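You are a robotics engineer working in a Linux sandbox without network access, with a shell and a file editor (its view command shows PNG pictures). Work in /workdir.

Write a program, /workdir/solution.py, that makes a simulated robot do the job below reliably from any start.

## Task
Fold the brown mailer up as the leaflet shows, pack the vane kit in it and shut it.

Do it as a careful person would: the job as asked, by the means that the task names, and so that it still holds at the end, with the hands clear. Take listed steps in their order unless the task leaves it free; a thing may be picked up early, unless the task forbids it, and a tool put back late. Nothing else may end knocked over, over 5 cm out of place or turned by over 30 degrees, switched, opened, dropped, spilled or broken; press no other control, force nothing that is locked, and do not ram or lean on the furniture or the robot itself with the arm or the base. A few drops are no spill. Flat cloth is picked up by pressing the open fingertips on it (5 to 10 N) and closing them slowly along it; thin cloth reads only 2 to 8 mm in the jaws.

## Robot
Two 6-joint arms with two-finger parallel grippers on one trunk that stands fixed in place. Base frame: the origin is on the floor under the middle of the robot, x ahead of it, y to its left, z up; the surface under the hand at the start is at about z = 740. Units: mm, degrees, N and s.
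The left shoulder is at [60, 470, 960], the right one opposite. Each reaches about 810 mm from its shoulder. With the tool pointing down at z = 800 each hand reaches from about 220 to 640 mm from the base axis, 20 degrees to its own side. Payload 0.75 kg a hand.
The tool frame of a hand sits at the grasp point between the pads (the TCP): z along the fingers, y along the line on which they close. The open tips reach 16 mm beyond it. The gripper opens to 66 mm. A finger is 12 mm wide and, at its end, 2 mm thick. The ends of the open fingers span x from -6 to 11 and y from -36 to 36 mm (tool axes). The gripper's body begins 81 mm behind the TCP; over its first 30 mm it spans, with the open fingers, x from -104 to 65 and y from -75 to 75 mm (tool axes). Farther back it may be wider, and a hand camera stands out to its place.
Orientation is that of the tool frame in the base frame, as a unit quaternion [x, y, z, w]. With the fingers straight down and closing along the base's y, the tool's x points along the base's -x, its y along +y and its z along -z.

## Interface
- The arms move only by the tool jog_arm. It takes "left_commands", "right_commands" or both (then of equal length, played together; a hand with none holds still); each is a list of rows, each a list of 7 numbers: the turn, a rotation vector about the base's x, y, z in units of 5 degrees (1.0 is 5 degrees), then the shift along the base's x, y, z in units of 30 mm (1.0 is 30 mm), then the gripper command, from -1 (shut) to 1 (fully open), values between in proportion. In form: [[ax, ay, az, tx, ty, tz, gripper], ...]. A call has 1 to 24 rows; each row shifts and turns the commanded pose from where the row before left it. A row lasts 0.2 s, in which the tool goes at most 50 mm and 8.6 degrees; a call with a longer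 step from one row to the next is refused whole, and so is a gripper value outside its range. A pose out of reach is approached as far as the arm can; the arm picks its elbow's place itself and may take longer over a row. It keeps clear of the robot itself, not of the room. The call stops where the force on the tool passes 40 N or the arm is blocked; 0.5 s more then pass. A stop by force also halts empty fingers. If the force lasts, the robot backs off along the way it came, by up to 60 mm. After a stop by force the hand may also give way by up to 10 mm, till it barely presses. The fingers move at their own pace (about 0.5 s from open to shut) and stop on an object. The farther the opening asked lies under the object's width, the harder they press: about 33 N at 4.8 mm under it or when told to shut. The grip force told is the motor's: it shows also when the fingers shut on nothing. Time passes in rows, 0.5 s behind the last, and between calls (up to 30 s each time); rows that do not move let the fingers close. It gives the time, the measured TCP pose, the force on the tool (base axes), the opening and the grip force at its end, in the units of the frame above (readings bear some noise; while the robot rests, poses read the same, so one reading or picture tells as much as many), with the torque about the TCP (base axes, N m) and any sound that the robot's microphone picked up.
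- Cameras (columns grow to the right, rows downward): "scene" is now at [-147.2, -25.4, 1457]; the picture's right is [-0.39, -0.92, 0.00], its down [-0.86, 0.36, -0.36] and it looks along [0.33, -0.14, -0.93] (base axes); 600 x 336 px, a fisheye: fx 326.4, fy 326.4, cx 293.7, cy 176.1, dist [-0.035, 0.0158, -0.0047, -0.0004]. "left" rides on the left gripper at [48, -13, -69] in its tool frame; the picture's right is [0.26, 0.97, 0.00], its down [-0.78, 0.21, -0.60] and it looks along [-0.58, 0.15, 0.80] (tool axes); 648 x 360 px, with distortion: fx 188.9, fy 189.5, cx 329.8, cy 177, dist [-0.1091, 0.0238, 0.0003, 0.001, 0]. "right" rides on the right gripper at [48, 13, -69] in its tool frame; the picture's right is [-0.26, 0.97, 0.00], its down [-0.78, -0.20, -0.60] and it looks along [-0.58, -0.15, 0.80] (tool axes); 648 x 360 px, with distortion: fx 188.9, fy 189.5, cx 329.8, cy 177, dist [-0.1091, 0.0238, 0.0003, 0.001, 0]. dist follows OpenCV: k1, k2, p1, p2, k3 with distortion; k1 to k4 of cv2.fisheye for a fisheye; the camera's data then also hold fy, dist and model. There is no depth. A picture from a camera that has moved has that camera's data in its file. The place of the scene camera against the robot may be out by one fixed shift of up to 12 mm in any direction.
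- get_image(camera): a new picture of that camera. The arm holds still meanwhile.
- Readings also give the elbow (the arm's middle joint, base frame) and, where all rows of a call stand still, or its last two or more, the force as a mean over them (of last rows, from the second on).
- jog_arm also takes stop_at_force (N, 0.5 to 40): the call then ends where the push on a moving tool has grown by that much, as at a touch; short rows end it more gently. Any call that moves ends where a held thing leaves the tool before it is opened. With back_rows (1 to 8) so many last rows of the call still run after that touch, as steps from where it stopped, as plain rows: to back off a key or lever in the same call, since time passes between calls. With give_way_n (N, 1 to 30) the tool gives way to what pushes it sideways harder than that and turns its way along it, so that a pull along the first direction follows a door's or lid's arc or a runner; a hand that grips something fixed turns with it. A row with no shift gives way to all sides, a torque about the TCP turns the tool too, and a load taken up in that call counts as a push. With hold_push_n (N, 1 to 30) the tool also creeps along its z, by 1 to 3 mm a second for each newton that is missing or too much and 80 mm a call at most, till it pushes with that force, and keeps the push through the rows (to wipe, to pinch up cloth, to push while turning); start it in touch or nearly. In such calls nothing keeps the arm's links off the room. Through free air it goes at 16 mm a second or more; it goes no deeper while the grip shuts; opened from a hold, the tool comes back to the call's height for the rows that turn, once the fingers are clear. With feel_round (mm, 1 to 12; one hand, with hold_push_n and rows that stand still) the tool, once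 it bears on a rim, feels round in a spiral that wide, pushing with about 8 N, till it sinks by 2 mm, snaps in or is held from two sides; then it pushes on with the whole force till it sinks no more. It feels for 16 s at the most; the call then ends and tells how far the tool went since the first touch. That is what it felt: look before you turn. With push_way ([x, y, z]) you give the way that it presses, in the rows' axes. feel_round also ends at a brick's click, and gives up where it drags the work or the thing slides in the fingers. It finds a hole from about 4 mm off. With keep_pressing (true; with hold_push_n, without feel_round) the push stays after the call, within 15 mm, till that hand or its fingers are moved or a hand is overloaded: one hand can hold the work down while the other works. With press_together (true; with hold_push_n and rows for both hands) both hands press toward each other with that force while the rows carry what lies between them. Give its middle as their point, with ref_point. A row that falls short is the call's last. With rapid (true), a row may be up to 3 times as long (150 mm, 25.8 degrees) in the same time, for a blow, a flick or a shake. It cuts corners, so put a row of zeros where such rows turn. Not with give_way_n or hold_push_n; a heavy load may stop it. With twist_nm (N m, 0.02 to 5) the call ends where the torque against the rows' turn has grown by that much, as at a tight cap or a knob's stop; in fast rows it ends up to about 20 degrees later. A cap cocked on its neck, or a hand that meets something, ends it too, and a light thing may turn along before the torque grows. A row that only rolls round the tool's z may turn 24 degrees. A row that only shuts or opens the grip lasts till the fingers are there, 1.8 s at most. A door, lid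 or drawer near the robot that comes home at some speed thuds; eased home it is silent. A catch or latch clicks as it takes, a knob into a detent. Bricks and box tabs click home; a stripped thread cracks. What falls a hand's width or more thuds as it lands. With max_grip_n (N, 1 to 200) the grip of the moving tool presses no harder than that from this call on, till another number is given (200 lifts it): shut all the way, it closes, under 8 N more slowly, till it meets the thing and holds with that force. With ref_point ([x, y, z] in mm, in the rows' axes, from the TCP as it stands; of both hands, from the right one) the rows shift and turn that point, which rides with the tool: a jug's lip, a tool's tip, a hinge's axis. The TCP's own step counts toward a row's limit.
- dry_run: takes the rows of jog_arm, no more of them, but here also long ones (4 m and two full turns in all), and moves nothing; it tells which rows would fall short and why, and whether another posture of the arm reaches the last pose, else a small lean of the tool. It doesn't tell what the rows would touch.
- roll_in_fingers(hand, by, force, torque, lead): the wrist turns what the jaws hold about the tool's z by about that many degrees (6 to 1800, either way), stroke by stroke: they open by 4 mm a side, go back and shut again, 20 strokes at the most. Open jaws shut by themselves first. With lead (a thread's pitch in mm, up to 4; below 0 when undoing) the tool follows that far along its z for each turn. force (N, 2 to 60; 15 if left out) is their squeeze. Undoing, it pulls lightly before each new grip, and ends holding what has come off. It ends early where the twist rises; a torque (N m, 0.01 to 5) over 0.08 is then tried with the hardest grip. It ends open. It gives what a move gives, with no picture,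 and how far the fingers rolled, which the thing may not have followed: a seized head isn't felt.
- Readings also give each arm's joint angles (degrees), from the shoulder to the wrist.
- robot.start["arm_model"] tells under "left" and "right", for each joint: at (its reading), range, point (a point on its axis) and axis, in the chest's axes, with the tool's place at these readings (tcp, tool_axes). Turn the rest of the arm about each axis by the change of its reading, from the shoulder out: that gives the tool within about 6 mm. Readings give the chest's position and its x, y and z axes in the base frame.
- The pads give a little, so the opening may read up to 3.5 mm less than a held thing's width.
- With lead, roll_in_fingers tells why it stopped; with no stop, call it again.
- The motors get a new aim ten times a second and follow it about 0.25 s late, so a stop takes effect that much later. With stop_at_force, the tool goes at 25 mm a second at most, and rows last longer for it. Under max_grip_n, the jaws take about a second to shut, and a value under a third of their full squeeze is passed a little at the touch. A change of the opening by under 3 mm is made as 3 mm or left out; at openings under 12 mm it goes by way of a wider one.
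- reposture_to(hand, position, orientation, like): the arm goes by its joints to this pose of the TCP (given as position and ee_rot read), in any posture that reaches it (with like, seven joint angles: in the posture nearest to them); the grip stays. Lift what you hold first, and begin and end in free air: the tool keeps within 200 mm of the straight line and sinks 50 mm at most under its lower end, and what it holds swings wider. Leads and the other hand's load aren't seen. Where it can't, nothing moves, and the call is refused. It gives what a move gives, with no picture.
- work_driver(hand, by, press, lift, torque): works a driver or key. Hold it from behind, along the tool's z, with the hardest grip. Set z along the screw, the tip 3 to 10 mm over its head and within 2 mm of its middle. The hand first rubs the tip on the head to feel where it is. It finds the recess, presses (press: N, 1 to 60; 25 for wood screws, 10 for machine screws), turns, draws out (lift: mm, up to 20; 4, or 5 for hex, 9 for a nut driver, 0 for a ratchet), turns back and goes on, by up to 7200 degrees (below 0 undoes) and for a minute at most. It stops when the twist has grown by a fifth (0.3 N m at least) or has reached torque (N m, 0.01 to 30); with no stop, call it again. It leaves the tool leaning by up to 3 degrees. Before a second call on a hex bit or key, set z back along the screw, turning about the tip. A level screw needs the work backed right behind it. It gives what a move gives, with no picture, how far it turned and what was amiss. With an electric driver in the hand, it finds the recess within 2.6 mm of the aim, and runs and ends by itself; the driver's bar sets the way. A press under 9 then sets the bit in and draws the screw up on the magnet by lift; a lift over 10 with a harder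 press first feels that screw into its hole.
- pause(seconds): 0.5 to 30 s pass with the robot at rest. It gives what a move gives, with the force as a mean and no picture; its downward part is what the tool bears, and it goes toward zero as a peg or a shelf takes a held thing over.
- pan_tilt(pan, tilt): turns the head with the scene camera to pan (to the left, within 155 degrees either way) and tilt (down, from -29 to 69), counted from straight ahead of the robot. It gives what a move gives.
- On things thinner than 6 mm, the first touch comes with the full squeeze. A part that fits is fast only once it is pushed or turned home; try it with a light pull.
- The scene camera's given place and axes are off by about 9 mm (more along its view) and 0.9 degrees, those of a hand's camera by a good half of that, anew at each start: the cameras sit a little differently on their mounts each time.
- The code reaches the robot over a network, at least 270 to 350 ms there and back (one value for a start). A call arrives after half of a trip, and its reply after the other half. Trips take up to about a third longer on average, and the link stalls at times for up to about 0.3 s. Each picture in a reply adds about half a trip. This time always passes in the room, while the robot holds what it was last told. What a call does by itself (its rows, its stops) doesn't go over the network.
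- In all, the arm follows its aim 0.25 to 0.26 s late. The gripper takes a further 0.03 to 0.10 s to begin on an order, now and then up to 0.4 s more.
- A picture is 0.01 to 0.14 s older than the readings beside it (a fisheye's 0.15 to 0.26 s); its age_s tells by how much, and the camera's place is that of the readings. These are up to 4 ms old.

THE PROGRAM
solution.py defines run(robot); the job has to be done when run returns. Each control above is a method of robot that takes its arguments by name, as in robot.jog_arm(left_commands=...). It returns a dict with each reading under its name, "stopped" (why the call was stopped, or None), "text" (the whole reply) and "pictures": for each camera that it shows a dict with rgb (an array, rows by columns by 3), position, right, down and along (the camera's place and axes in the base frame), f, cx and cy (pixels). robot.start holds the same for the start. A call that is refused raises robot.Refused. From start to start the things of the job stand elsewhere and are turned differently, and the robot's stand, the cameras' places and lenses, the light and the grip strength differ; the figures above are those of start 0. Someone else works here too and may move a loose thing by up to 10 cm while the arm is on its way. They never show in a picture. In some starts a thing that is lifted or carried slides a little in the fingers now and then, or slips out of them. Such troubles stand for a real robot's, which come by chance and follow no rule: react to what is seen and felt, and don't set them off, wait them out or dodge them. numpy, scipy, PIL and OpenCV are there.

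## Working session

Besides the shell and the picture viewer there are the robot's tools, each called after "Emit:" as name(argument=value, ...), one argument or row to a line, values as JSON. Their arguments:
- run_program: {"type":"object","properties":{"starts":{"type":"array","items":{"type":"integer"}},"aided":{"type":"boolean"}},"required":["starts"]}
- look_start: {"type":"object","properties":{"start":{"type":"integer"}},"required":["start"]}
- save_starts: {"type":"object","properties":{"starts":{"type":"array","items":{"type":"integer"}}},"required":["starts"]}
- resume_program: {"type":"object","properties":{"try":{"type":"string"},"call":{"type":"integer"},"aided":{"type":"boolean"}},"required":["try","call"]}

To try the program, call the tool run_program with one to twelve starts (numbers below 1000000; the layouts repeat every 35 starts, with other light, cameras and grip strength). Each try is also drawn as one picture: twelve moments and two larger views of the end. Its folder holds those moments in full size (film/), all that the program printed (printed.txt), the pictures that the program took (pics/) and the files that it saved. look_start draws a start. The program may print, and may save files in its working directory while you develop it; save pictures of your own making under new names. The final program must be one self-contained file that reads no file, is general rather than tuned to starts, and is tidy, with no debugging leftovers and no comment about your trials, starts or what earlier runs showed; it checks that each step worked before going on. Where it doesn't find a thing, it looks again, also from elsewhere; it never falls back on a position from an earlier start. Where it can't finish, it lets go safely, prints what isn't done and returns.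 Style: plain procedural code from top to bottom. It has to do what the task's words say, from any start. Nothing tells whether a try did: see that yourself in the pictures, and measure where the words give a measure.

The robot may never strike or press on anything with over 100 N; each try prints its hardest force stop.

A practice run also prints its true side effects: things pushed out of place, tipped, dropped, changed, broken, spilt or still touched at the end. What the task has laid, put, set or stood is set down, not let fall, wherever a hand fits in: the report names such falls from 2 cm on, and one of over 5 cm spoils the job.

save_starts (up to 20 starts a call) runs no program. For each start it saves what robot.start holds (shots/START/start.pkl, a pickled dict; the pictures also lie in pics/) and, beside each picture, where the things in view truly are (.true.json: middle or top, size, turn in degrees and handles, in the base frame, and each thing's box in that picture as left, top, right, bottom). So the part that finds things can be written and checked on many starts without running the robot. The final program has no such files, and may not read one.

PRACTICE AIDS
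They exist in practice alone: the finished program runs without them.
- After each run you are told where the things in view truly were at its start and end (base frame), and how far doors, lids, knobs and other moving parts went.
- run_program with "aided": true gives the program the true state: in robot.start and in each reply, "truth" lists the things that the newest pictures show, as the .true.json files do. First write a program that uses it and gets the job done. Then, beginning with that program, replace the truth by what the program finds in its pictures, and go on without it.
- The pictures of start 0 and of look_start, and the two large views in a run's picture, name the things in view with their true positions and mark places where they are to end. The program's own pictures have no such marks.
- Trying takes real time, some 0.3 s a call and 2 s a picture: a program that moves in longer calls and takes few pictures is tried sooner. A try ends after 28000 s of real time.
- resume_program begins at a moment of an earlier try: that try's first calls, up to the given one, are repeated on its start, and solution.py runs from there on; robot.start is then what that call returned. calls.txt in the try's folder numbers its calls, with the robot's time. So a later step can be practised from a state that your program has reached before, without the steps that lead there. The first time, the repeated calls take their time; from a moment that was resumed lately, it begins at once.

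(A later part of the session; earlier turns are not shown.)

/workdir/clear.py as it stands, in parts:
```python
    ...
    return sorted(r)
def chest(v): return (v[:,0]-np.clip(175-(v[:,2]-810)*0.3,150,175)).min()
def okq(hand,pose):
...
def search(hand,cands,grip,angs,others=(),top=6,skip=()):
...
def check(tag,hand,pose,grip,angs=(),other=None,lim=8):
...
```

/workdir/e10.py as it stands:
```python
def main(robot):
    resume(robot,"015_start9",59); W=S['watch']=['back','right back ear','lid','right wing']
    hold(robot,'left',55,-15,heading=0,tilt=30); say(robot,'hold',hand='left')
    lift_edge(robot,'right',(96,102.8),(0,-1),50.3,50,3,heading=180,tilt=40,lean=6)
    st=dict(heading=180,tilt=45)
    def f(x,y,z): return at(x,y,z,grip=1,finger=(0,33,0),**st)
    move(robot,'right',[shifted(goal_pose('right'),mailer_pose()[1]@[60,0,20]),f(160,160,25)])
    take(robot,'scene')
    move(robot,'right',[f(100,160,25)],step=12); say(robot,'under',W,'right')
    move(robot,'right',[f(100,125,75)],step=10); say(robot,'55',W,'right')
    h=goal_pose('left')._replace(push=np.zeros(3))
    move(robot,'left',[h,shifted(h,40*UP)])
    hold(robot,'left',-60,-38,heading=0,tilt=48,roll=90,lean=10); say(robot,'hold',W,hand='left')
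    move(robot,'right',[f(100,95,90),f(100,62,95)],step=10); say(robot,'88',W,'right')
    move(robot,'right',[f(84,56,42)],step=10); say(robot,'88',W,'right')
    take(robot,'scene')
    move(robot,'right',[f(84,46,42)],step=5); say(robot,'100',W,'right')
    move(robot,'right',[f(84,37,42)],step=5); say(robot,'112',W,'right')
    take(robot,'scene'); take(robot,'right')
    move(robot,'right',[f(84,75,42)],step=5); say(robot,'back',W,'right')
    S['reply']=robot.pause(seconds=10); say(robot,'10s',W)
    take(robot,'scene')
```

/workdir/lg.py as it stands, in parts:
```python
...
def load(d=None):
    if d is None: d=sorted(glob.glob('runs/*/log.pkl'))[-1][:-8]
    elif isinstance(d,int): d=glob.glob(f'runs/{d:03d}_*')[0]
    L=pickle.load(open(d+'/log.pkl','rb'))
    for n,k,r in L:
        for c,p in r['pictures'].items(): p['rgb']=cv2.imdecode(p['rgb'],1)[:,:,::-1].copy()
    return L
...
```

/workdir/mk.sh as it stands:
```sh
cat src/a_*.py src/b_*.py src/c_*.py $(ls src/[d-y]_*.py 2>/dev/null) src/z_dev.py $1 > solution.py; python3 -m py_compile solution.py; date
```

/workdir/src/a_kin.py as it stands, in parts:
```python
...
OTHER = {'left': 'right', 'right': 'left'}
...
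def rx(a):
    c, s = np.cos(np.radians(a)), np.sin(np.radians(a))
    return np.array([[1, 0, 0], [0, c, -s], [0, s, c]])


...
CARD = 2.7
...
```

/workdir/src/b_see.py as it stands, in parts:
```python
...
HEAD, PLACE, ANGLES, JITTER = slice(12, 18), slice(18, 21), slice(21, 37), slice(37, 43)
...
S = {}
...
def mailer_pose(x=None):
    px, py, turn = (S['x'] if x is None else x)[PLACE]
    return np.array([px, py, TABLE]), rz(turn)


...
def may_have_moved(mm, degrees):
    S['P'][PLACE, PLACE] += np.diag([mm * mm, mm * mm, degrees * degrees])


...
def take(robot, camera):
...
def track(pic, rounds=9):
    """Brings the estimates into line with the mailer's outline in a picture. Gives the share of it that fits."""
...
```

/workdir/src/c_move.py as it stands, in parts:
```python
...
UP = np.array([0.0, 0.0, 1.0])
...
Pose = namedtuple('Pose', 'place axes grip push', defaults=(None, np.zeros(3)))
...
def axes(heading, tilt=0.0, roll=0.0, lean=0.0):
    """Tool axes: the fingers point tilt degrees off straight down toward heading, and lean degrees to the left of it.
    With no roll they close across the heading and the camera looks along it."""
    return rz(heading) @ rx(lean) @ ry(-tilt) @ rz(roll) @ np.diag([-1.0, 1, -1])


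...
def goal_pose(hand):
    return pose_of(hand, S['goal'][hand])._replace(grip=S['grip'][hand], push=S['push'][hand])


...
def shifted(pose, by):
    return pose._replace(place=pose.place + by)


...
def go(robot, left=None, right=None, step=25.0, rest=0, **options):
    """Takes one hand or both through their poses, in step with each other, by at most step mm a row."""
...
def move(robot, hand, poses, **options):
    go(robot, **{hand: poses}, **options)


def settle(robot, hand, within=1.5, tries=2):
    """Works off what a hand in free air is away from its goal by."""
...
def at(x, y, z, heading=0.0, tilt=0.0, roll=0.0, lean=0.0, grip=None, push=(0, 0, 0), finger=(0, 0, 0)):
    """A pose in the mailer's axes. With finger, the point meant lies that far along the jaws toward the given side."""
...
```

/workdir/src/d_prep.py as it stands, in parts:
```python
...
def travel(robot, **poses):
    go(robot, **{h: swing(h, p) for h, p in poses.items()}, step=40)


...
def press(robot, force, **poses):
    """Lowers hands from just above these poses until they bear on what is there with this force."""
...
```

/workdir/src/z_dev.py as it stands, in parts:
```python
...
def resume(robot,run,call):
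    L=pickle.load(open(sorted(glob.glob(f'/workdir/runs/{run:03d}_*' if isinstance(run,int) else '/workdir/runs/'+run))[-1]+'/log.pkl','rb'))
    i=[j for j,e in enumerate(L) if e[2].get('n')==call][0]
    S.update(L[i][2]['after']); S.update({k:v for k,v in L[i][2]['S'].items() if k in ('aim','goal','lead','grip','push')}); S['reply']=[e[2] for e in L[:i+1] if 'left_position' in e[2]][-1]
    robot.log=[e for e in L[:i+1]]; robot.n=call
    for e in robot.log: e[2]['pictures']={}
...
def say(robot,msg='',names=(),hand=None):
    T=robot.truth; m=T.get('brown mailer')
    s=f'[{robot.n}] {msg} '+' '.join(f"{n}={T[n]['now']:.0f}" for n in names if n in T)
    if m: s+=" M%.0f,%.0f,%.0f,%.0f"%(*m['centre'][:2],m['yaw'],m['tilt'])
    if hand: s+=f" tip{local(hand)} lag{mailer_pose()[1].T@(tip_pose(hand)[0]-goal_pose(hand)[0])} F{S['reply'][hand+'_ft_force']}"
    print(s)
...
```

View /workdir/runs/018_start9/film.png

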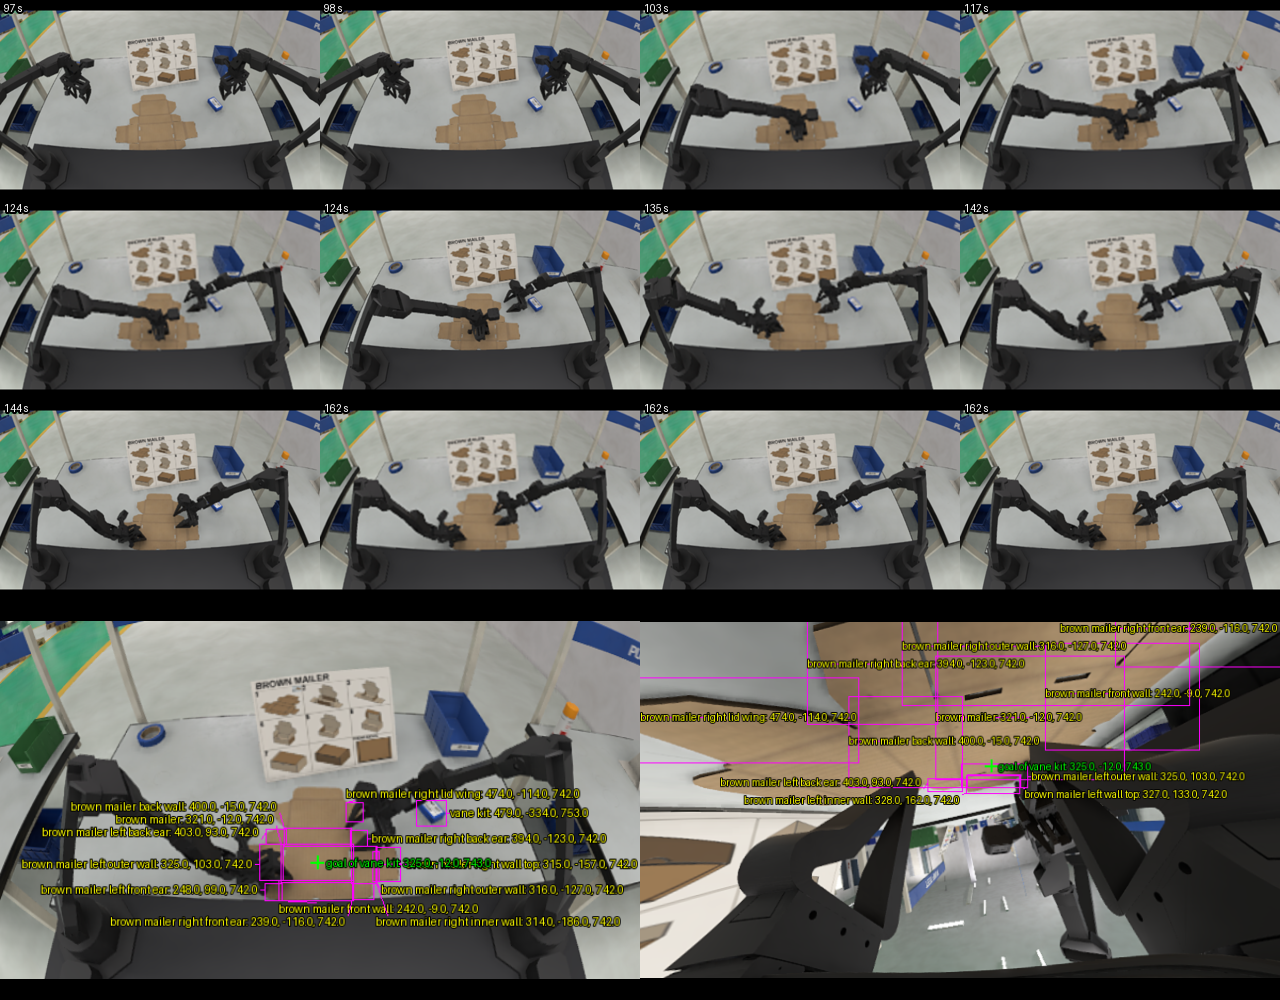

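```bash
cd /workdir && cat > d2.py <<'EOF'
from clear import *
import itertools as I
st=dict(heading=180,tilt=40,lean=6)
L=[(at(96,52.5+56*np.cos(a),3+56*np.sin(a),finger=(0,33,0),**st),1) for a in np.radians([0,25,50])]
print('hold for lift')
search('left',I.product((96,),(-35,-25,-10),(4,),(0,15),(35,40,45),(90,-90,0),(0,)),-1,[{'back':50}],L,top=10)
EOF
python3 d2.py
```

```text
hold for lift
21 (96, -35, 4, 15, 35, 90, 0) [-66.  48.  84. -20.  15. -64.]
21 (96, -25, 4, 15, 35, 90, 0) [-65.  48.  82. -21.  16. -62.]
20 (96, -35, 4, 0, 40, 0, 0) [-62.  48.  84. -59.  20.  79.]
20 (96, -25, 4, 0, 40, 0, 0) [-61.  49.  83. -58.  21.  78.]
19 (96, -35, 4, 0, 40, 90, 0) [-62.  49.  84. -60.  20.  -9.]
19 (96, -25, 4, 0, 40, 90, 0) [-61.  49.  83. -58.  22. -10.]
18 (96, -35, 4, 0, 45, 0, 0) [-62.  48.  88. -82.  20. 103.]
18 (96, -25, 4, 0, 45, 0, 0) [-61.  49.  86. -80.  21. 101.]
18 (96, -10, 4, 0, 45, 0, 0) [-59.  50.  84. -76.  22.  98.]
18 (96, -10, 4, 15, 35, 90, 0) [-64.  49.  80. -22.  17. -59.]
```

```bash
cd /workdir && sed -i "s/hold(robot,'left',55,-15,heading=0,tilt=30)/hold(robot,'left',92,-25,25,heading=0,tilt=38,roll=90)/" e10.py && sh mk.sh e10.py
```

```text
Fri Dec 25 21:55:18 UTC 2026
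```

Emit:
resume_program(
  try="015_start9",
  call=59,
  aided=true,
)

```text
start 9: the program ran to its end; ended at 164 s after 31 calls; force stops 0; side effects: vk box is still touched; picture: runs/019_start9/film.png
truly, at the start (base frame, mm): brown mailer middle [349.0, 27.0, 741.0], turned -67.0 degrees; vane kit middle [481.0, -197.0, 753.0], turned -141.0 degrees; brown mailer inside top [352.0, 29.0, 743.0], turned -67.0 degrees; brown mailer right front ear middle [319.0, -102.0, 741.0], turned to -0.0 degrees (shut 90.0, open 0.0); brown mailer left outer wall middle [304.0, 133.0, 741.0], turned to -0.0 degrees (shut 90.0, open 0.0); brown mailer left wall top middle [292.0, 160.0, 741.0], turned to 0.0 degrees (shut 90.0, open 0.0); brown mailer left back ear middle [378.0, 156.0, 741.0], turned to 0.0 degrees (shut 90.0, open 0.0); brown mailer left inner wall middle [281.0, 187.0, 741.0], turned to 0.0 degrees (shut 90.0, open 0.0); brown mailer right wall top middle [405.0, -106.0, 741.0], turned to 0.0 degrees (shut 90.0, open 0.0); brown mailer right inner wall middle [416.0, -133.0, 741.0], turned to 0.0 degrees (shut 90.0, open 0.0); brown mailer right outer wall middle [393.0, -79.0, 741.0], turned to -0.0 degrees (shut 90.0, open 0.0); brown mailer left front ear middle [235.0, 96.0, 741.0], turned to -0.0 degrees (shut 90.0, open 0.0); brown mailer back wall middle [422.0, 58.0, 741.0], turned to -0.0 degrees (shut 90.0, open 0.0); brown mailer front wall middle [276.0, -4.0, 741.0], turned to 0.0 degrees (shut 90.0, open 0.0); brown mailer left lid wing middle [456.0, 177.0, 741.0], turned to 0.0 degrees (shut 90.0, open 0.0); brown mailer right back ear middle [462.0, -42.0, 741.0], turned to 0.0 degrees (shut 90.0, open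 0.0)
truly, at the end (base frame, mm): brown mailer middle [317.0, -1.0, 741.0], turned -90.0 degrees; vane kit middle [479.0, -334.0, 753.0], turned -155.0 degrees; brown mailer inside top [321.0, -1.0, 743.0], turned -90.0 degrees; brown mailer right back ear middle [395.0, -108.0, 749.0], turned to 11.1 degrees (shut 90.0, open 0.0); brown mailer left front ear middle [239.0, 107.0, 742.0], turned to 0.0 degrees (shut 90.0, open 0.0); brown mailer left outer wall middle [317.0, 114.0, 742.0], turned to 0.1 degrees (shut 90.0, open 0.0); brown mailer right outer wall middle [318.0, -116.0, 742.0], turned to 0.0 degrees (shut 90.0, open 0.0); brown mailer front wall middle [239.0, -1.0, 742.0], turned to 0.1 degrees (shut 90.0, open 0.0); brown mailer right wall top middle [318.0, -146.0, 742.0], turned to -0.0 degrees (shut 90.0, open 0.0); brown mailer left wall top middle [316.0, 144.0, 742.0], turned to -0.1 degrees (shut 90.0, open 0.0); brown mailer right inner wall middle [318.0, -175.0, 742.0], turned to 0.1 degrees (shut 90.0, open 0.0); brown mailer back wall middle [396.0, 0.0, 745.0], turned to 6.9 degrees (shut 90.0, open 0.0); brown mailer left inner wall middle [316.0, 173.0, 742.0], turned to 0.1 degrees (shut 90.0, open 0.0); brown mailer right lid wing middle [474.0, -96.0, 753.0], turned to -0.3 degrees (shut 90.0, open 0.0); brown mailer left back ear middle [394.0, 107.0, 745.0], turned to 0.0 degrees (shut 90.0, open 0.0); brown mailer right front ear middle [240.0, -109.0, 742.0], turned to 1.3 degrees (shut 90.0, open 0.0)
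truly, parts that move: brown mailer right front ear turns from 90 (shut) to 0 (open) degrees: -0 at the start, -0 to 2.1 on the way, 1.3 at the end; brown mailer left outer wall turns from 90 (shut) to 0 (open) degrees: -0 at the start, -0 to 0.1 on the way, 0.1 at the end; brown mailer left wall top turns from 90 (shut) to 0 (open) degrees: 0 at the start, -0.1 to 0 on the way, -0.1 at the end; brown mailer left back ear turns from 90 (shut) to 0 (open) degrees: 0 at the start, 0 to 0.1 on the way, 0 at the end; brown mailer left inner wall turns from 90 (shut) to 0 (open) degrees: 0 at the start, 0 to 0.1 on the way, 0.1 at the end; brown mailer right wall top turns from 90 (shut) to 0 (open) degrees: 0 at the start, -0.1 to 0 on the way, -0 at the end; brown mailer right inner wall turns from 90 (shut) to 0 (open) degrees: 0 at the start, 0 to 0.1 on the way, 0.1 at the end; brown mailer right outer wall turns from 90 (shut) to 0 (open) degrees: -0 at the start, -0 to 2.2 on the way, 0 at the end
[63] hold  M317,-3,-86,0 tip[ 95.2 -28.    7. ] lag[ 3.2 -3.   2.8] F[-3.8, 7.0, 23.5]
[68] ready  M317,-4,-86,0 tip[97.1 75.7 14.2] lag[ 1.1 -0.3 -2.2] F[3.5, 1.7, -1.9]
[69] pushed  M317,-4,-86,0 tip[96.7 69.3  7.8] lag[ 0.7 -0.7  1.4] F[15.1, 0.5, 3.4]
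[70] lifted back=29 right back ear=20 lid=0 right wing=0 M315,-7,-89,2 tip[104.7  54.2  36.7] lag[ 8.7  2.1 -8.3] F[18.6, 1.8, 1.1]
[71] let go back=6 right back ear=11 lid=-1 right wing=0 M315,-7,-89,0
[74] under back=6 right back ear=11 lid=-1 right wing=0 M315,-7,-89,0 tip[103.7 122.9  20.1] lag[ 3.7 -4.1 -4.9] F[-2.4, -2.1, 1.7]
[75] 55 back=6 right back ear=11 lid=-1 right wing=-0 M315,-7,-89,0 tip[103.2  88.   67.1] lag[ 3.2 -4.  -7.9] F[4.6, 1.8, -3.6]
[80] hold back=7 right back ear=11 lid=-1 right wing=-0 M317,-1,-90,0 tip[-46.4 -42.8  16.7] lag[13.6 -4.8 12.5] F[-2.3, 1.0, 21.4]
[81] 88 back=7 right back ear=11 right wing=-0 M317,-1,-90,0 tip[99.8 29.5 92.7] lag[-0.2  0.5 -2.3] F[4.5, 2.6, -1.9]
[82] 88 back=7 right back ear=11 right wing=-0 M317,-1,-90,0 tip[86.8 21.8 40.9] lag[ 2.8 -1.2 -1.1] F[-2.5, -2.6, 2.4]
[84] 100 back=7 right back ear=11 right wing=-0 M317,-1,-90,0 tip[86.9 12.5 38.5] lag[ 2.9 -0.5 -3.5] F[3.8, 2.6, -2.6]
[85] 112 back=7 right back ear=11 right wing=-0 M317,-1,-90,0 tip[86.7  3.2 38.8] lag[ 2.7 -0.8 -3.2] F[3.4, 3.0, -3.7]
[88] back back=7 right back ear=11 right wing=-0 M317,-1,-90,0 tip[87.7 34.6 39.9] lag[ 3.7 -7.4 -2.1] F[-3.0, -2.1, 2.6]
[89] 10s back=7 right back ear=11 right wing=-0 M317,-1,-90,0
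```

```bash
cd /workdir && cat > d2.py <<'EOF'
from clear import *
import itertools as I
st=dict(heading=180,tilt=40,lean=6)
L=[(at(90,y,z,finger=(0,33,0),**st),1) for y,z in ((200,3),(135,118),(45,118))]
A=[{'back':0},{'back':46,'lid':14},{'back':86,'lid':14}]
for (p,g),a in zip(L,A): check('lift','right',p,g,a)
print('hold for back lift')
search('left',I.product((20,0),(-30,-20),(4,),(0,15),(25,35,45),(90,-90,0),(0,)),-1,A[1:],L,top=8)
S['x'][PLACE]=[370,0,-90]
st=dict(heading=180,tilt=40,lean=-6)
L=[(at(28,y,z,finger=(0,-33,0),**st),1) for y,z in ((-112,3),(-83,44),(-53,40))]
A=[{'back':62,'front':a} for a in (0,55,90)]
for (p,g),a in zip(L,A): check('lift','right',p,g,a)
print('hold for front lift')
search('left',I.product((10,0,-10),(-20,0,20),(4,),(0,15,-15),(25,35,45),(90,-90,0),(0,)),-1,A[1:],L,top=8)
def grip_pose(name,x,r,a,tilt,side=1):
    s=-1 if name=='front' else 1
    o,M=mailer_pose(); T=rx(s*(a-90))
    return Pose(o+M@([x*side,s*52.5,1.35]+T@[0,0,r]),M@T@axes(90+90*side,tilt))
for name,oth in (('front',{'back':62}),('front',{'back':90}),('back',{'front':90})):
  for x,r,tilt in ((60,25,45),(66,22,52),(70,22,56)):
    for a,g in ((65,0),(90,-.9),(116,-.9)):
        check(f'{name} {x} {r} {tilt} {a}','right',grip_pose(name,x,r,a,tilt),g,dict(oth,**{name:a}))
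EOF
python3 d2.py | sed 's/finger\/front:[0-9]//; s/finger\/back:[0-9]//; s/finger\/right back ear:[0-9]//; s/finger\/right front ear:[0-9]//'
```

```text
lift [ 29.  52.  77.  53.  49. -95.]  
lift [ 33.  30.  94.  50.  49. -87.]  
lift [ 40.  19. 112.  58.  40. -91.]  finger/right wing:5
hold for back lift
10 (20, -30, 4, 0, 25, -90, 0) [-60.  41.  93. -28.  27. 142.]
10 (20, -30, 4, 15, 45, 0, 0) [ -61.   39.  109. -141.   16.  152.]
10 (0, -30, 4, 0, 25, -90, 0) [-59.  39.  98. -31.  25. 147.]
10 (0, -30, 4, 15, 45, 0, 0) [ -60.   38.  113. -143.   18.  156.]
7 (20, -20, 4, 15, 25, -90, 0) [-62.  41.  94. -15.  22. 115.]
7 (20, -20, 4, 15, 45, 0, 0) [ -60.   40.  108. -137.   16.  149.]
7 (0, -20, 4, 15, 25, -90, 0) [-61.  38.  98. -18.  20. 120.]
7 (0, -20, 4, 15, 45, 0, 0) [ -58.   38.  112. -139.   18.  152.]
lift [  55.   35.  115.  110.   19. -142.]  
lift [  52.   30.  111.   83.   20. -117.]  
lift [  48.   33.  106.   76.   22. -112.]  
hold for front lift
21 (-10, 0, 4, 0, 25, -90, 0) [-50.  44.  86. -29.  33. 152.]
18 (0, 0, 4, 0, 25, -90, 0) [-51.  45.  84. -28.  34. 150.]
16 (-10, 20, 4, 15, 25, 0, 0) [-51.  45.  85. -21.  29.  41.]
13 (10, 0, 4, 0, 25, -90, 0) [-52.  46.  81. -27.  35. 148.]
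13 (0, -20, 4, 0, 25, 90, 0) [-52.  44.  87. -29.  32. -30.]
13 (0, -20, 4, -15, 35, 0, 0) [-48.  46.  87. -51.  38.  96.]
13 (-10, -20, 4, 0, 25, 90, 0) [-52.  43.  89. -30.  32. -28.]
13 (-10, -20, 4, -15, 35, 0, 0) [-47.  45.  89. -52.  38.  98.]
front 60 25 45 65 [ 55.  32. 127. 161.  30. 155.]  
front 60 25 45 90 [  45.   33.  117.   98.   30. -135.]   
front 60 25 45 116 [ 38.  42. 101.  73.  52. -98.]   
front 66 22 52 65 [ 51.  35. 129. 154.  41. 158.]  
front 66 22 52 90 [  42.   35.  120.  111.   38. -150.]   
front 66 22 52 116 [  36.   43.  106.   84.   53. -110.]   
front 70 22 56 65 [ 49.  37. 130. 150.  48. 158.]  cam-table 4 
front 70 22 56 90 [  41.   37.  121.  115.   44. -156.]   
front 70 22 56 116 [  35.   44.  108.   90.   55. -117.]  cam-table 3 cam/right inner:2  
front 60 25 45 65 [ 55.  32. 127. 161.  30. 155.]  
front 60 25 45 90 [  45.   33.  117.   98.   30. -135.]   
front 60 25 45 116 [ 38.  42. 101.  73.  52. -98.]  rail/right wing:1 d405/tuck:3  
front 66 22 52 65 [ 51.  35. 129. 154.  41. 158.]  
front 66 22 52 90 [  42.   35.  120.  111.   38. -150.]   
front 66 22 52 116 [  36.   43.  106.   84.   53. -110.]   
front 70 22 56 65 [ 49.  37. 130. 150.  48. 158.]  cam-table 4 
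front 70 22 56 90 [  41.   37.  121.  115.   44. -156.]   
front 70 22 56 116 [  35.   44.  108.   90.   55. -117.]  cam-table 3 cam/right inner:2  
back 60 25 45 65 [ 31.  53.  76.  60.  61. -85.]  d405/right wing:0 rail/right wing:0 d405/tuck:1 d405/lid:7
back 60 25 45 90 [  36.   42.   96.   74.   37. -114.]  d405/right wing:0 rail/right wing:0 d405/tuck:1 finger/right wing:2
back 60 25 45 116 [ 42.  38. 111. 132.  25. 175.]  JOINTS! d405/right wing:0 rail/right wing:0 d405/tuck:1 finger/right wing:2
back 66 22 52 65 [ 29.  53.  82.  70.  60. -95.]  d405/right wing:2 rail/right wing:2
back 66 22 52 90 [  33.   44.   99.   87.   41. -129.]  d405/right wing:2 finger/right wing:2 rail/right wing:2 
back 66 22 52 116 [ 39.  40. 112. 130.  36. 173.]  JOINTS! d405/right wing:2 finger/right wing:2 rail/right wing:2 
back 70 22 56 65 [  28.   53.   84.   76.   61. -101.]  cam-table 4 
back 70 22 56 90 [  32.   45.  100.   93.   45. -136.]    finger/right wing:5
back 70 22 56 116 [ 37.  42. 113. 128.  41. 172.]  JOINTS! cam-table 3 cam/right inner:2   finger/right wing:5
```

```bash
cd /workdir && cat > src/e_fold.py <<'EOF'


# ---------------------------------------------------------------- folding

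CREASE_TORQUE = 1.5
SPRING_BACK = 22.0


def hold(robot, hand, x, y, force=22, **stance):
    """Holds the mailer down with shut fingers on its base."""
    pose = at(x, y, CARD + 1.5, grip=-1.0, **stance)
    travel(robot, **{hand: shifted(pose, 90 * UP)})
    press(robot, force, **{hand: pose})


def let_go(robot, hand, rise=60):
    pose = goal_pose(hand)._replace(push=np.zeros(3))
    move(robot, hand, [pose, shifted(pose, 15 * UP), shifted(pose, rise * UP)], step=12)


def about(crease, inward, opening, **stance):
    """Gives poses for the outer one of two fingers behind a panel, by the panel's turn and the distance from its crease.
    The finger may push along the panel, toward the crease, and across it."""
    inward = np.array([*inward, 0.0])

    def pose(turn, radius, along=0.0, across=0.0, **changes):
        c, s = np.cos(np.radians(turn)), np.sin(np.radians(turn))
        out, on = s * UP - c * inward, c * UP + s * inward
        return at(*(crease + radius * out), grip=opening / 33 - 1, push=across * on - along * out,
                  finger=-opening / 2 * inward, **{**stance, **changes})

    return pose


def lift_edge(robot, hand, finger, length, along, across, upto=55):
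    """Raises a panel that lies flat on the table: a finger pushes on its edge and takes it up by friction."""
    travel(robot, **{hand: shifted(finger(0, length + 6), 70 * UP)})
    may_have_moved(3, 1)
    track(take(robot, hand))
    move(robot, hand, [shifted(finger(0, length + 6), 10 * UP)])
    settle(robot, hand)
    say(robot, 'ready', hand=hand)
    holder = goal_pose(OTHER[hand])
    braced = holder._replace(push=holder.push - 0.5 * finger(0, length, along).push)
    go(robot, step=4, **{hand: [finger(0, length + 6), finger(0, length + 6, 0, -4), finger(0, length, 0, -4),
                                finger(0, length, along, -3)], OTHER[hand]: [holder] * 3 + [braced]})
    say(robot, 'pushed', hand=hand)
    turns = np.linspace(0, upto, 12)
    go(robot, step=length / 10, **{hand: [finger(t, length, along * min(1, 1.5 - t / 60), across * min(1, t / 20)) for t in turns],
                                   OTHER[hand]: [braced] * 11 + [holder]})
    say(robot, 'lifted', S['watch'], hand=hand)
EOF
cat > e10.py <<'EOF'
def main(robot):
    resume(robot,"015_start9",59); W=S['watch']=['back','lid','right wing','right back ear']
    hold(robot,'left',20,-30,heading=0,tilt=25,roll=-90); say(robot,'hold',hand='left')
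    f=about((90,52.5,3),(0,-1),66,heading=180,tilt=40,lean=6)
    lift_edge(robot,'right',f,143.5,8,2)
    move(robot,'right',[f(75,122,0,2),f(88,115,0,2)],step=10); say(robot,'88',W,'right')
    take(robot,'scene')
    move(robot,'right',[f(52,135)],step=12); say(robot,'back',W,'right')
    h=goal_pose('left'); o,M=mailer_pose()
    S['x'][PLACE]+=[370-o[0],0,0]
    n=at(20,-30,4,heading=20,tilt=33,roll=-90,grip=-1)
    f=about((84,52.5,1.35),(0,-1),66,heading=180,tilt=45)
    r=goal_pose('right')
    go(robot,left=[n._replace(push=h.push+[4,0,0]),n._replace(push=h.push)],right=[shifted(r,[50,0,0])],step=8); say(robot,'dragged',W,'left')
    may_have_moved(6,3)
    print(track(take(robot,'right')),S['x'][PLACE])
    move(robot,'right',[shifted(f(50,60,heading=200),M@[15,0,0]),f(52,42,heading=200)],step=12); say(robot,'behind',W,'right')
    move(robot,'right',[f(70,42,0,3,heading=195),f(90,42,0,6),f(100,42,0,6)],step=6); say(robot,'100',W,'right')
    move(robot,'right',[f(112,42,0,6)],step=5); say(robot,'112',W,'right')
    take(robot,'scene'); take(robot,'right')
    move(robot,'right',[f(70,44)],step=6); say(robot,'back',W,'right')
    take(robot,'scene'); take(robot,'right')
    S['reply']=robot.pause(seconds=10); say(robot,'10s',W)
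EOF
sh mk.sh e10.py
```

```text
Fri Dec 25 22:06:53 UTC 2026
```

Emit:
resume_program(
  try="015_start9",
  call=59,
  aided=true,
)

```text
start 9: the program ran to its end; ended at 109 s after 4 calls; force stops 0; side effects: vk box is still touched; picture: runs/020_start9/film.png
truly, at the start (base frame, mm): brown mailer middle [349.0, 27.0, 741.0], turned -67.0 degrees; vane kit middle [481.0, -197.0, 753.0], turned -141.0 degrees; brown mailer inside top [352.0, 29.0, 743.0], turned -67.0 degrees; brown mailer right front ear middle [319.0, -102.0, 741.0], turned to -0.0 degrees (shut 90.0, open 0.0); brown mailer left outer wall middle [304.0, 133.0, 741.0], turned to -0.0 degrees (shut 90.0, open 0.0); brown mailer left wall top middle [292.0, 160.0, 741.0], turned to 0.0 degrees (shut 90.0, open 0.0); brown mailer left back ear middle [378.0, 156.0, 741.0], turned to 0.0 degrees (shut 90.0, open 0.0); brown mailer left inner wall middle [281.0, 187.0, 741.0], turned to 0.0 degrees (shut 90.0, open 0.0); brown mailer right wall top middle [405.0, -106.0, 741.0], turned to 0.0 degrees (shut 90.0, open 0.0); brown mailer right inner wall middle [416.0, -133.0, 741.0], turned to 0.0 degrees (shut 90.0, open 0.0); brown mailer right outer wall middle [393.0, -79.0, 741.0], turned to -0.0 degrees (shut 90.0, open 0.0); brown mailer left front ear middle [235.0, 96.0, 741.0], turned to -0.0 degrees (shut 90.0, open 0.0); brown mailer back wall middle [422.0, 58.0, 741.0], turned to -0.0 degrees (shut 90.0, open 0.0); brown mailer front wall middle [276.0, -4.0, 741.0], turned to 0.0 degrees (shut 90.0, open 0.0); brown mailer left lid wing middle [456.0, 177.0, 741.0], turned to 0.0 degrees (shut 90.0, open 0.0); brown mailer right back ear middle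 [462.0, -42.0, 741.0], turned to 0.0 degrees (shut 90.0, open 0.0)
truly, at the end (base frame, mm): brown mailer middle [319.0, -5.0, 741.0], turned -86.0 degrees; vane kit middle [479.0, -334.0, 753.0], turned -155.0 degrees; brown mailer inside top [323.0, -4.0, 743.0], turned -86.0 degrees; brown mailer front wall middle [240.0, -10.0, 742.0], turned to 0.1 degrees (shut 90.0, open 0.0); brown mailer right front ear middle [248.0, -117.0, 742.0], turned to 0.0 degrees (shut 90.0, open 0.0); brown mailer right outer wall middle [326.0, -119.0, 741.0], turned to 0.0 degrees (shut 90.0, open 0.0); brown mailer back wall middle [398.0, 0.0, 742.0], turned to -0.0 degrees (shut 90.0, open 0.0); brown mailer left front ear middle [234.0, 98.0, 742.0], turned to 0.0 degrees (shut 90.0, open 0.0); brown mailer left outer wall middle [311.0, 110.0, 742.0], turned to 0.1 degrees (shut 90.0, open 0.0); brown mailer right wall top middle [328.0, -149.0, 742.0], turned to -0.1 degrees (shut 90.0, open 0.0); brown mailer right back ear middle [403.0, -107.0, 742.0], turned to 0.0 degrees (shut 90.0, open 0.0); brown mailer left wall top middle [310.0, 140.0, 742.0], turned to -0.1 degrees (shut 90.0, open 0.0); brown mailer left back ear middle [389.0, 108.0, 742.0], turned to 0.1 degrees (shut 90.0, open 0.0); brown mailer right inner wall middle [329.0, -178.0, 742.0], turned to 0.1 degrees (shut 90.0, open 0.0); brown mailer left inner wall middle [308.0, 169.0, 742.0], turned to 0.1 degrees (shut 90.0, open 0.0); brown mailer lid middle [475.0, 5.0, 742.0], turned to 0.0 degrees (shut 90.0, open 0.0)
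truly, parts that move: brown mailer right front ear turns from 90 (shut) to 0 (open) degrees: -0 at the start, -0 to -0 on the way, 0 at the end; brown mailer left outer wall turns from 90 (shut) to 0 (open) degrees: -0 at the start, -0 to 0.1 on the way, 0.1 at the end; brown mailer left wall top turns from 90 (shut) to 0 (open) degrees: 0 at the start, -0.1 to 0 on the way, -0.1 at the end; brown mailer left back ear turns from 90 (shut) to 0 (open) degrees: 0 at the start, 0 to 0.1 on the way, 0.1 at the end; brown mailer left inner wall turns from 90 (shut) to 0 (open) degrees: 0 at the start, 0 to 0.1 on the way, 0.1 at the end; brown mailer right wall top turns from 90 (shut) to 0 (open) degrees: 0 at the start, -0.1 to 0 on the way, -0.1 at the end; brown mailer right inner wall turns from 90 (shut) to 0 (open) degrees: 0 at the start, 0 to 0.1 on the way, 0.1 at the end; brown mailer right outer wall turns from 90 (shut) to 0 (open) degrees: -0 at the start, -0 to -0 on the way, 0 at the end
TROUBLE left hand out of reach, approached as far as the arm can: row 4 (row 4: the arm would meet the robot's body; short by 11.0 mm and 1.0 degrees)
```

```bash
cd /workdir && cat runs/020_start9/calls.txt | tail -5 | cut -c1-200; sed -i 's/np.clip(175-(v\[:,2\]-810)\*0.3,150,175)/np.clip(195-(v[:,2]-850)*0.3,165,195)/' clear.py; cat > d2.py <<'EOF'
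from clear import *
import itertools as I
st=dict(heading=180,tilt=40,lean=6)
L=[(at(90,y,z,finger=(0,33,0),**st),1) for y,z in ((200,3),(135,118),(75,118))]
A=[{'back':0},{'back':46,'lid':14},{'back':72,'lid':14}]
print('hold for back lift')
search('left',I.product((20,),(-20,-10),(4,),(0,15),(25,35),(90,-90,0,-45,45),(0,)),-1,A[1:],L,top=5)
S['x'][PLACE]=[370,0,-90]
st=dict(heading=180,tilt=45)
L=[(at(84,y,z,finger=(0,33,0),**st),1) for y,z in ((75,35),(52,42),(36,40))]
print('hold for overbend')
search('left',I.product((20,0),(-40,-32),(4,),(0,15,25),(25,33,40),(90,-90,0,-45,-70),(0,)),-1,[{'back':a} for a in (90,114)],L,top=8)
st=dict(heading=180,tilt=40,lean=-7)
L=[(at(-30,y,z,finger=(0,-20,0),**st),40/33-1) for y,z in ((-112,3),(-83,44),(-53,40),(-36,40))]
A=[{'back':90,'front':a} for a in (0,55,90,113)]
for (p,g),a in zip(L,A): check('lift','right',p,g,a)
print('hold for front lift')
search('left',I.product((-55,-45,-65),(-5,5,12),(4,),(0,10,20),(35,42),(90,-90,0),(0,)),-1,A[1:],L,top=8)
EOF
python3 d2.py
```

```text
59 97.8 s get_image
60 101.8 s jog_arm
61 105.5 s jog_arm
62 107.4 s jog_arm
63 109.1 s jog_arm
hold for back lift
16 (20, -20, 4, 0, 25, 0, 0) [-59.  42.  90. -27.  29.  52.]
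15 (20, -20, 4, 0, 35, 0, 0) [-57.  41.  98. -60.  21.  86.]
14 (20, -20, 4, 0, 25, -45, 0) [-59.  42.  91. -27.  28.  97.]
14 (20, -20, 4, 0, 35, -45, 0) [-57.  41.  98. -61.  21. 132.]
14 (20, -10, 4, 15, 25, -45, 0) [-61.  41.  92. -15.  23.  72.]
hold for overbend
1 (20, -40, 4, 0, 25, 90, 0) [-56.  45.  85. -27.  32. -35.]
1 (20, -40, 4, 0, 25, -90, 0) [-56.  44.  86. -27.  31. 145.]
1 (20, -40, 4, 0, 25, 0, 0) [-56.  45.  85. -26.  32.  54.]
1 (20, -40, 4, 0, 25, -45, 0) [-56.  44.  86. -27.  32.  99.]
1 (20, -40, 4, 0, 33, -45, 0) [-54.  43.  92. -49.  25. 122.]
1 (20, -40, 4, 0, 33, -70, 0) [-54.  43.  92. -49.  25. 147.]
1 (20, -40, 4, 0, 40, 0, 0) [-53.  43.  96. -74.  24. 102.]
1 (20, -40, 4, 0, 40, -45, 0) [-53.  43.  96. -74.  24. 148.]
lift [  61.   39.  104.  101.   13. -128.]  rail-chest-5 
lift [ 58.  35. 101.  71.  16. -99.]  
lift [ 55.  38.  97.  66.  19. -96.]  finger/front:4
lift [ 53.  39.  94.  62.  21. -94.]  rail/lid:1 rail/right wing:4 rail/tuck:7 finger/front:8
hold for front lift
9 (-65, 5, 4, 10, 42, 90, 0) [-42.  38. 109. -97.  25.  38.]
8 (-65, 5, 4, 0, 42, 90, 0) [-39.  40. 105. -81.  32.  32.]
5 (-65, 12, 4, 10, 42, 90, 0) [-41.  39. 108. -94.  25.  36.]
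4 (-55, 5, 4, 0, 42, 90, 0) [-40.  41. 103. -81.  31.  30.]
4 (-55, 12, 4, 10, 42, 90, 0) [-42.  40. 106. -93.  24.  33.]
3 (-55, -5, 4, 0, 42, 90, 0) [-41.  40. 105. -83.  30.  32.]
3 (-55, 5, 4, 10, 42, 90, 0) [-43.  39. 108. -96.  24.  35.]
3 (-55, 12, 4, 0, 35, 90, 0) [-42.  41.  99. -60.  29.   9.]
```

```bash
cd /workdir && cat > d2.py <<'EOF'
from clear import *
import itertools as I
S['x'][PLACE]=[370,0,-90]
st=dict(heading=180,tilt=45)
L=[(at(84,y,z,finger=(0,33,0),**st),1) for y,z in ((75,35),(52,42),(36,40))]
for c in [(20,-40,4,20,33,-90),(20,-40,4,30,33,-90),(20,-40,4,45,30,-90),(20,-40,4,45,30,-135),(20,-40,4,60,25,-135),(20,-40,4,30,42,90),(-20,-40,4,30,42,0),(-20,-40,4,45,40,-90),(-40,-40,4,15,44,90),(-60,-40,4,15,44,90)]:
    check(str(c),'left',at(*c),-1,{'back':113},L[2],lim=12)
import pickle
print(pickle.load(open('shots/9/start.pkl','rb'))['arm_model']['left'])
EOF
python3 d2.py
```

```text
(20, -40, 4, 20, 33, -90) [-59.  41.  97. -32.  11. 130.]  JOINTS! d405-chest2 cam/lid:1 rail/tuck:1 rail/lid:3 | 
(20, -40, 4, 30, 33, -90) [-62.  41.  97.   6.   9.  82.]  JOINTS! d405-chest-6 rail/tuck:4 rail/lid:5 cam/lid:8 | 
(20, -40, 4, 45, 30, -90) [-65.  42.  93.  32.  19.  42.]  d405-chest-6 rail/lid:5 rail/tuck:5 | 
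(20, -40, 4, 45, 30, -135) [-65.  42.  93.  32.  19.  87.]  d405-chest-24  | 
(20, -40, 4, 60, 25, -135) [-67.  45.  85.  28.  33.  76.]  d405-chest-26  | 
(20, -40, 4, 30, 42, 90) [-61.  41. 104. 173.   7.  96.]  JOINTS! d405/left wing:1 d405/lid:1 rail/lid:10 rail/tuck:11 | 
(-20, -40, 4, 30, 42, 0) [ -59.   37.  112. -175.   11.  176.]  JOINTS! d405/tuck:3 rail/left wing:3 | 
(-20, -40, 4, 45, 40, -90) [-64.  38. 110. 114.  13. -40.]  rail-chest8 motor-chest2 d405-chest-27  | 
(-40, -40, 4, 15, 44, 90) [ -51.   37.  115. -128.   21.   58.]  d405/left wing:2 rail/lid:3 rail/left wing:5 rail/tuck:6 | 
(-60, -40, 4, 15, 44, 90) [ -48.   36.  119. -129.   23.   61.]  rail/left wing:5 rail/lid:8 finger/base:11 finger/front:11 | 
{'at': [50.93, 11.66, 0.0, 77.51, 0.02, 91.51, 50.81], 'range': [[-175.0, 175.0], [-104.0, 70.0], [0.0, 0.0], [2.0, 178.0], [-175.0, 175.0], [-105.0, 126.0], [-175.0, 175.0]], 'point': [[60.0, 470.0, -48.0], [60.0, 470.0, 0.0], [60.0, 470.0, 0.0], [135.0, 377.6, 281.8], [261.0, 222.4, 284.6], [324.0, 144.7, 286.1], [323.2, 145.7, 181.4]], 'axis': [[0.0, 0.0, -1.0], [0.7764, 0.6302, 0.0], [0.0, 0.0, 0.0], [0.7764, 0.6302, 0.0], [-0.6301, 0.7763, -0.0144], [0.7764, 0.6302, -0.0003], [0.0077, -0.0091, 0.9999]], 'slides': [False, False, False, False, False, False, False], 'tcp': [322.6, 146.5, 86.4], 'tool_axes': [[-1.0, 0.0013, 0.007], [0.0014, 1.0, 0.0091], [-0.0069, 0.0091, -0.9999]]}
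```

```bash
cd /workdir && cat > d2.py <<'EOF'
from clear import *
import itertools as I
S['x'][PLACE]=[370,0,-90]
def grip_pose(name,x,r,a,tilt,side=1):
    s=-1 if name=='front' else 1
    o,M=mailer_pose(); T=rx(s*(a-90))
    return Pose(o+M@([x*side,s*52.5,1.35]+T@[0,0,r]),M@T@axes(90+90*side,tilt))
for name,oth in (('front',{'back':62}),('front',{'back':90}),('back',{'front':90})):
  for x,r,tilt in ((92,14,30),(96,14,36),(90,14,42)):
    for a,g in ((65,0),(90,-.9),(120,-.9)):
        check(f'{name} {x} {r} {tilt} {a}','right',grip_pose(name,x,r,a,tilt),g,dict(oth,**{name:a}))
st=dict(heading=180,tilt=40,lean=-6)
L=[(at(28,y,z,finger=(0,-33,0),**st),1) for y,z in ((-112,3),(-83,44),(-53,40))]
A=[{'back':58,'front':a} for a in (0,55,90)]
for (p,g),a in zip(L,A): check('lift','right',p,g,a)
print('hold for front lift')
search('left',I.product((10,0,-10),(-20,-10,0,20),(4,),(0,15,-15),(25,35,45),(90,-90,0),(0,)),-1,A[1:],L,top=8)
EOF
python3 d2.py | sed 's/finger\/front:[0-9]//; s/finger\/back:[0-9]//; s/finger\/right back ear:[0-9]//; s/finger\/right front ear:[0-9]//'
```

```text
front 92 14 30 65 [  58.   28.  127. -169.   13.  130.]  JOINTS! rail-chest-7 
front 92 14 30 90 [ 47.  30. 115.  60.  23. -97.]  
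front 92 14 30 120 [ 37.  43.  95.  51.  58. -79.]  
front 96 14 36 65 [ 55.  29. 130. 171.  22. 147.]  JOINTS! rail-chest-6 
front 96 14 36 90 [  44.   30.  118.   81.   25. -120.]  
front 96 14 36 120 [ 35.  42.  99.  59.  56. -87.]  
front 90 14 42 65 [ 52.  31. 131. 161.  30. 153.]  rail-chest-3 
front 90 14 42 90 [  43.   32.  120.   96.   30. -136.]  
front 90 14 42 120 [ 35.  43. 102.  68.  55. -95.]  
front 92 14 30 65 [  58.   28.  127. -169.   13.  130.]  JOINTS! rail-chest-7 
front 92 14 30 90 [ 47.  30. 115.  60.  23. -97.]  
front 92 14 30 120 [ 37.  43.  95.  51.  58. -79.]  d405/lid:1 d405/right wing:1 d405/tuck:1 rail/right wing:2
front 96 14 36 65 [ 55.  29. 130. 171.  22. 147.]  JOINTS! rail-chest-6 
front 96 14 36 90 [  44.   30.  118.   81.   25. -120.]  
front 96 14 36 120 [ 35.  42.  99.  59.  56. -87.]  d405/lid:1 d405/right wing:1 
front 90 14 42 65 [ 52.  31. 131. 161.  30. 153.]  rail-chest-3 
front 90 14 42 90 [  43.   32.  120.   96.   30. -136.]  
front 90 14 42 120 [ 35.  43. 102.  68.  55. -95.]  d405/right wing:1  d405/lid:8
back 92 14 30 65 [ 31.  53.  71.  42.  67. -73.]  d405/right wing:0 d405/tuck:0 d405/lid:1 rail/right wing:1
back 92 14 30 90 [ 37.  40.  94.  44.  35. -87.]  d405/right wing:0 d405/tuck:0 d405/lid:1 rail/right wing:1
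back 92 14 30 120 [ 46.  35. 114. 169.  10. 140.]  JOINTS! d405/right wing:0 d405/tuck:0 d405/lid:1 rail/right wing:1
back 96 14 36 65 [ 29.  52.  76.  49.  64. -80.]  rail/right wing:2 d405/right wing:3 d405/tuck:3
back 96 14 36 90 [  35.   40.   98.   58.   35. -102.]  rail/right wing:2 d405/right wing:3 d405/tuck:3 
back 96 14 36 120 [ 43.  35. 116. 151.  19. 154.]  rail/right wing:2 d405/right wing:3 d405/tuck:3 
back 90 14 42 65 [ 29.  52.  80.  57.  61. -87.]  d405/right wing:4 rail/right wing:7
back 90 14 42 90 [  33.   41.   99.   71.   36. -115.]   d405/right wing:4 finger/right wing:5 rail/right wing:7
back 90 14 42 120 [ 41.  37. 116. 144.  26. 159.]   d405/right wing:4 finger/right wing:5 rail/right wing:7
lift [  55.   35.  115.  110.   19. -142.]  
lift [  52.   30.  111.   83.   20. -117.]  
lift [  48.   33.  106.   76.   22. -112.]  
hold for front lift
21 (-10, 0, 4, 0, 25, -90, 0) [-50.  44.  86. -29.  33. 152.]
18 (0, 0, 4, 0, 25, -90, 0) [-51.  45.  84. -28.  34. 150.]
17 (-10, 20, 4, 15, 25, 0, 0) [-51.  45.  85. -21.  29.  41.]
15 (-10, -20, 4, -15, 45, -90, 0) [ -44.   46.   94.  -72.   41. -151.]
15 (-10, -10, 4, 0, 25, -90, 0) [-51.  43.  88. -30.  32. 152.]
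14 (10, -20, 4, -15, 45, -90, 0) [ -45.   48.   90.  -71.   40. -155.]
14 (0, -20, 4, -15, 45, -90, 0) [ -45.   47.   92.  -71.   40. -153.]
14 (-10, -20, 4, -15, 35, 0, 0) [-47.  45.  89. -52.  38.  98.]
```

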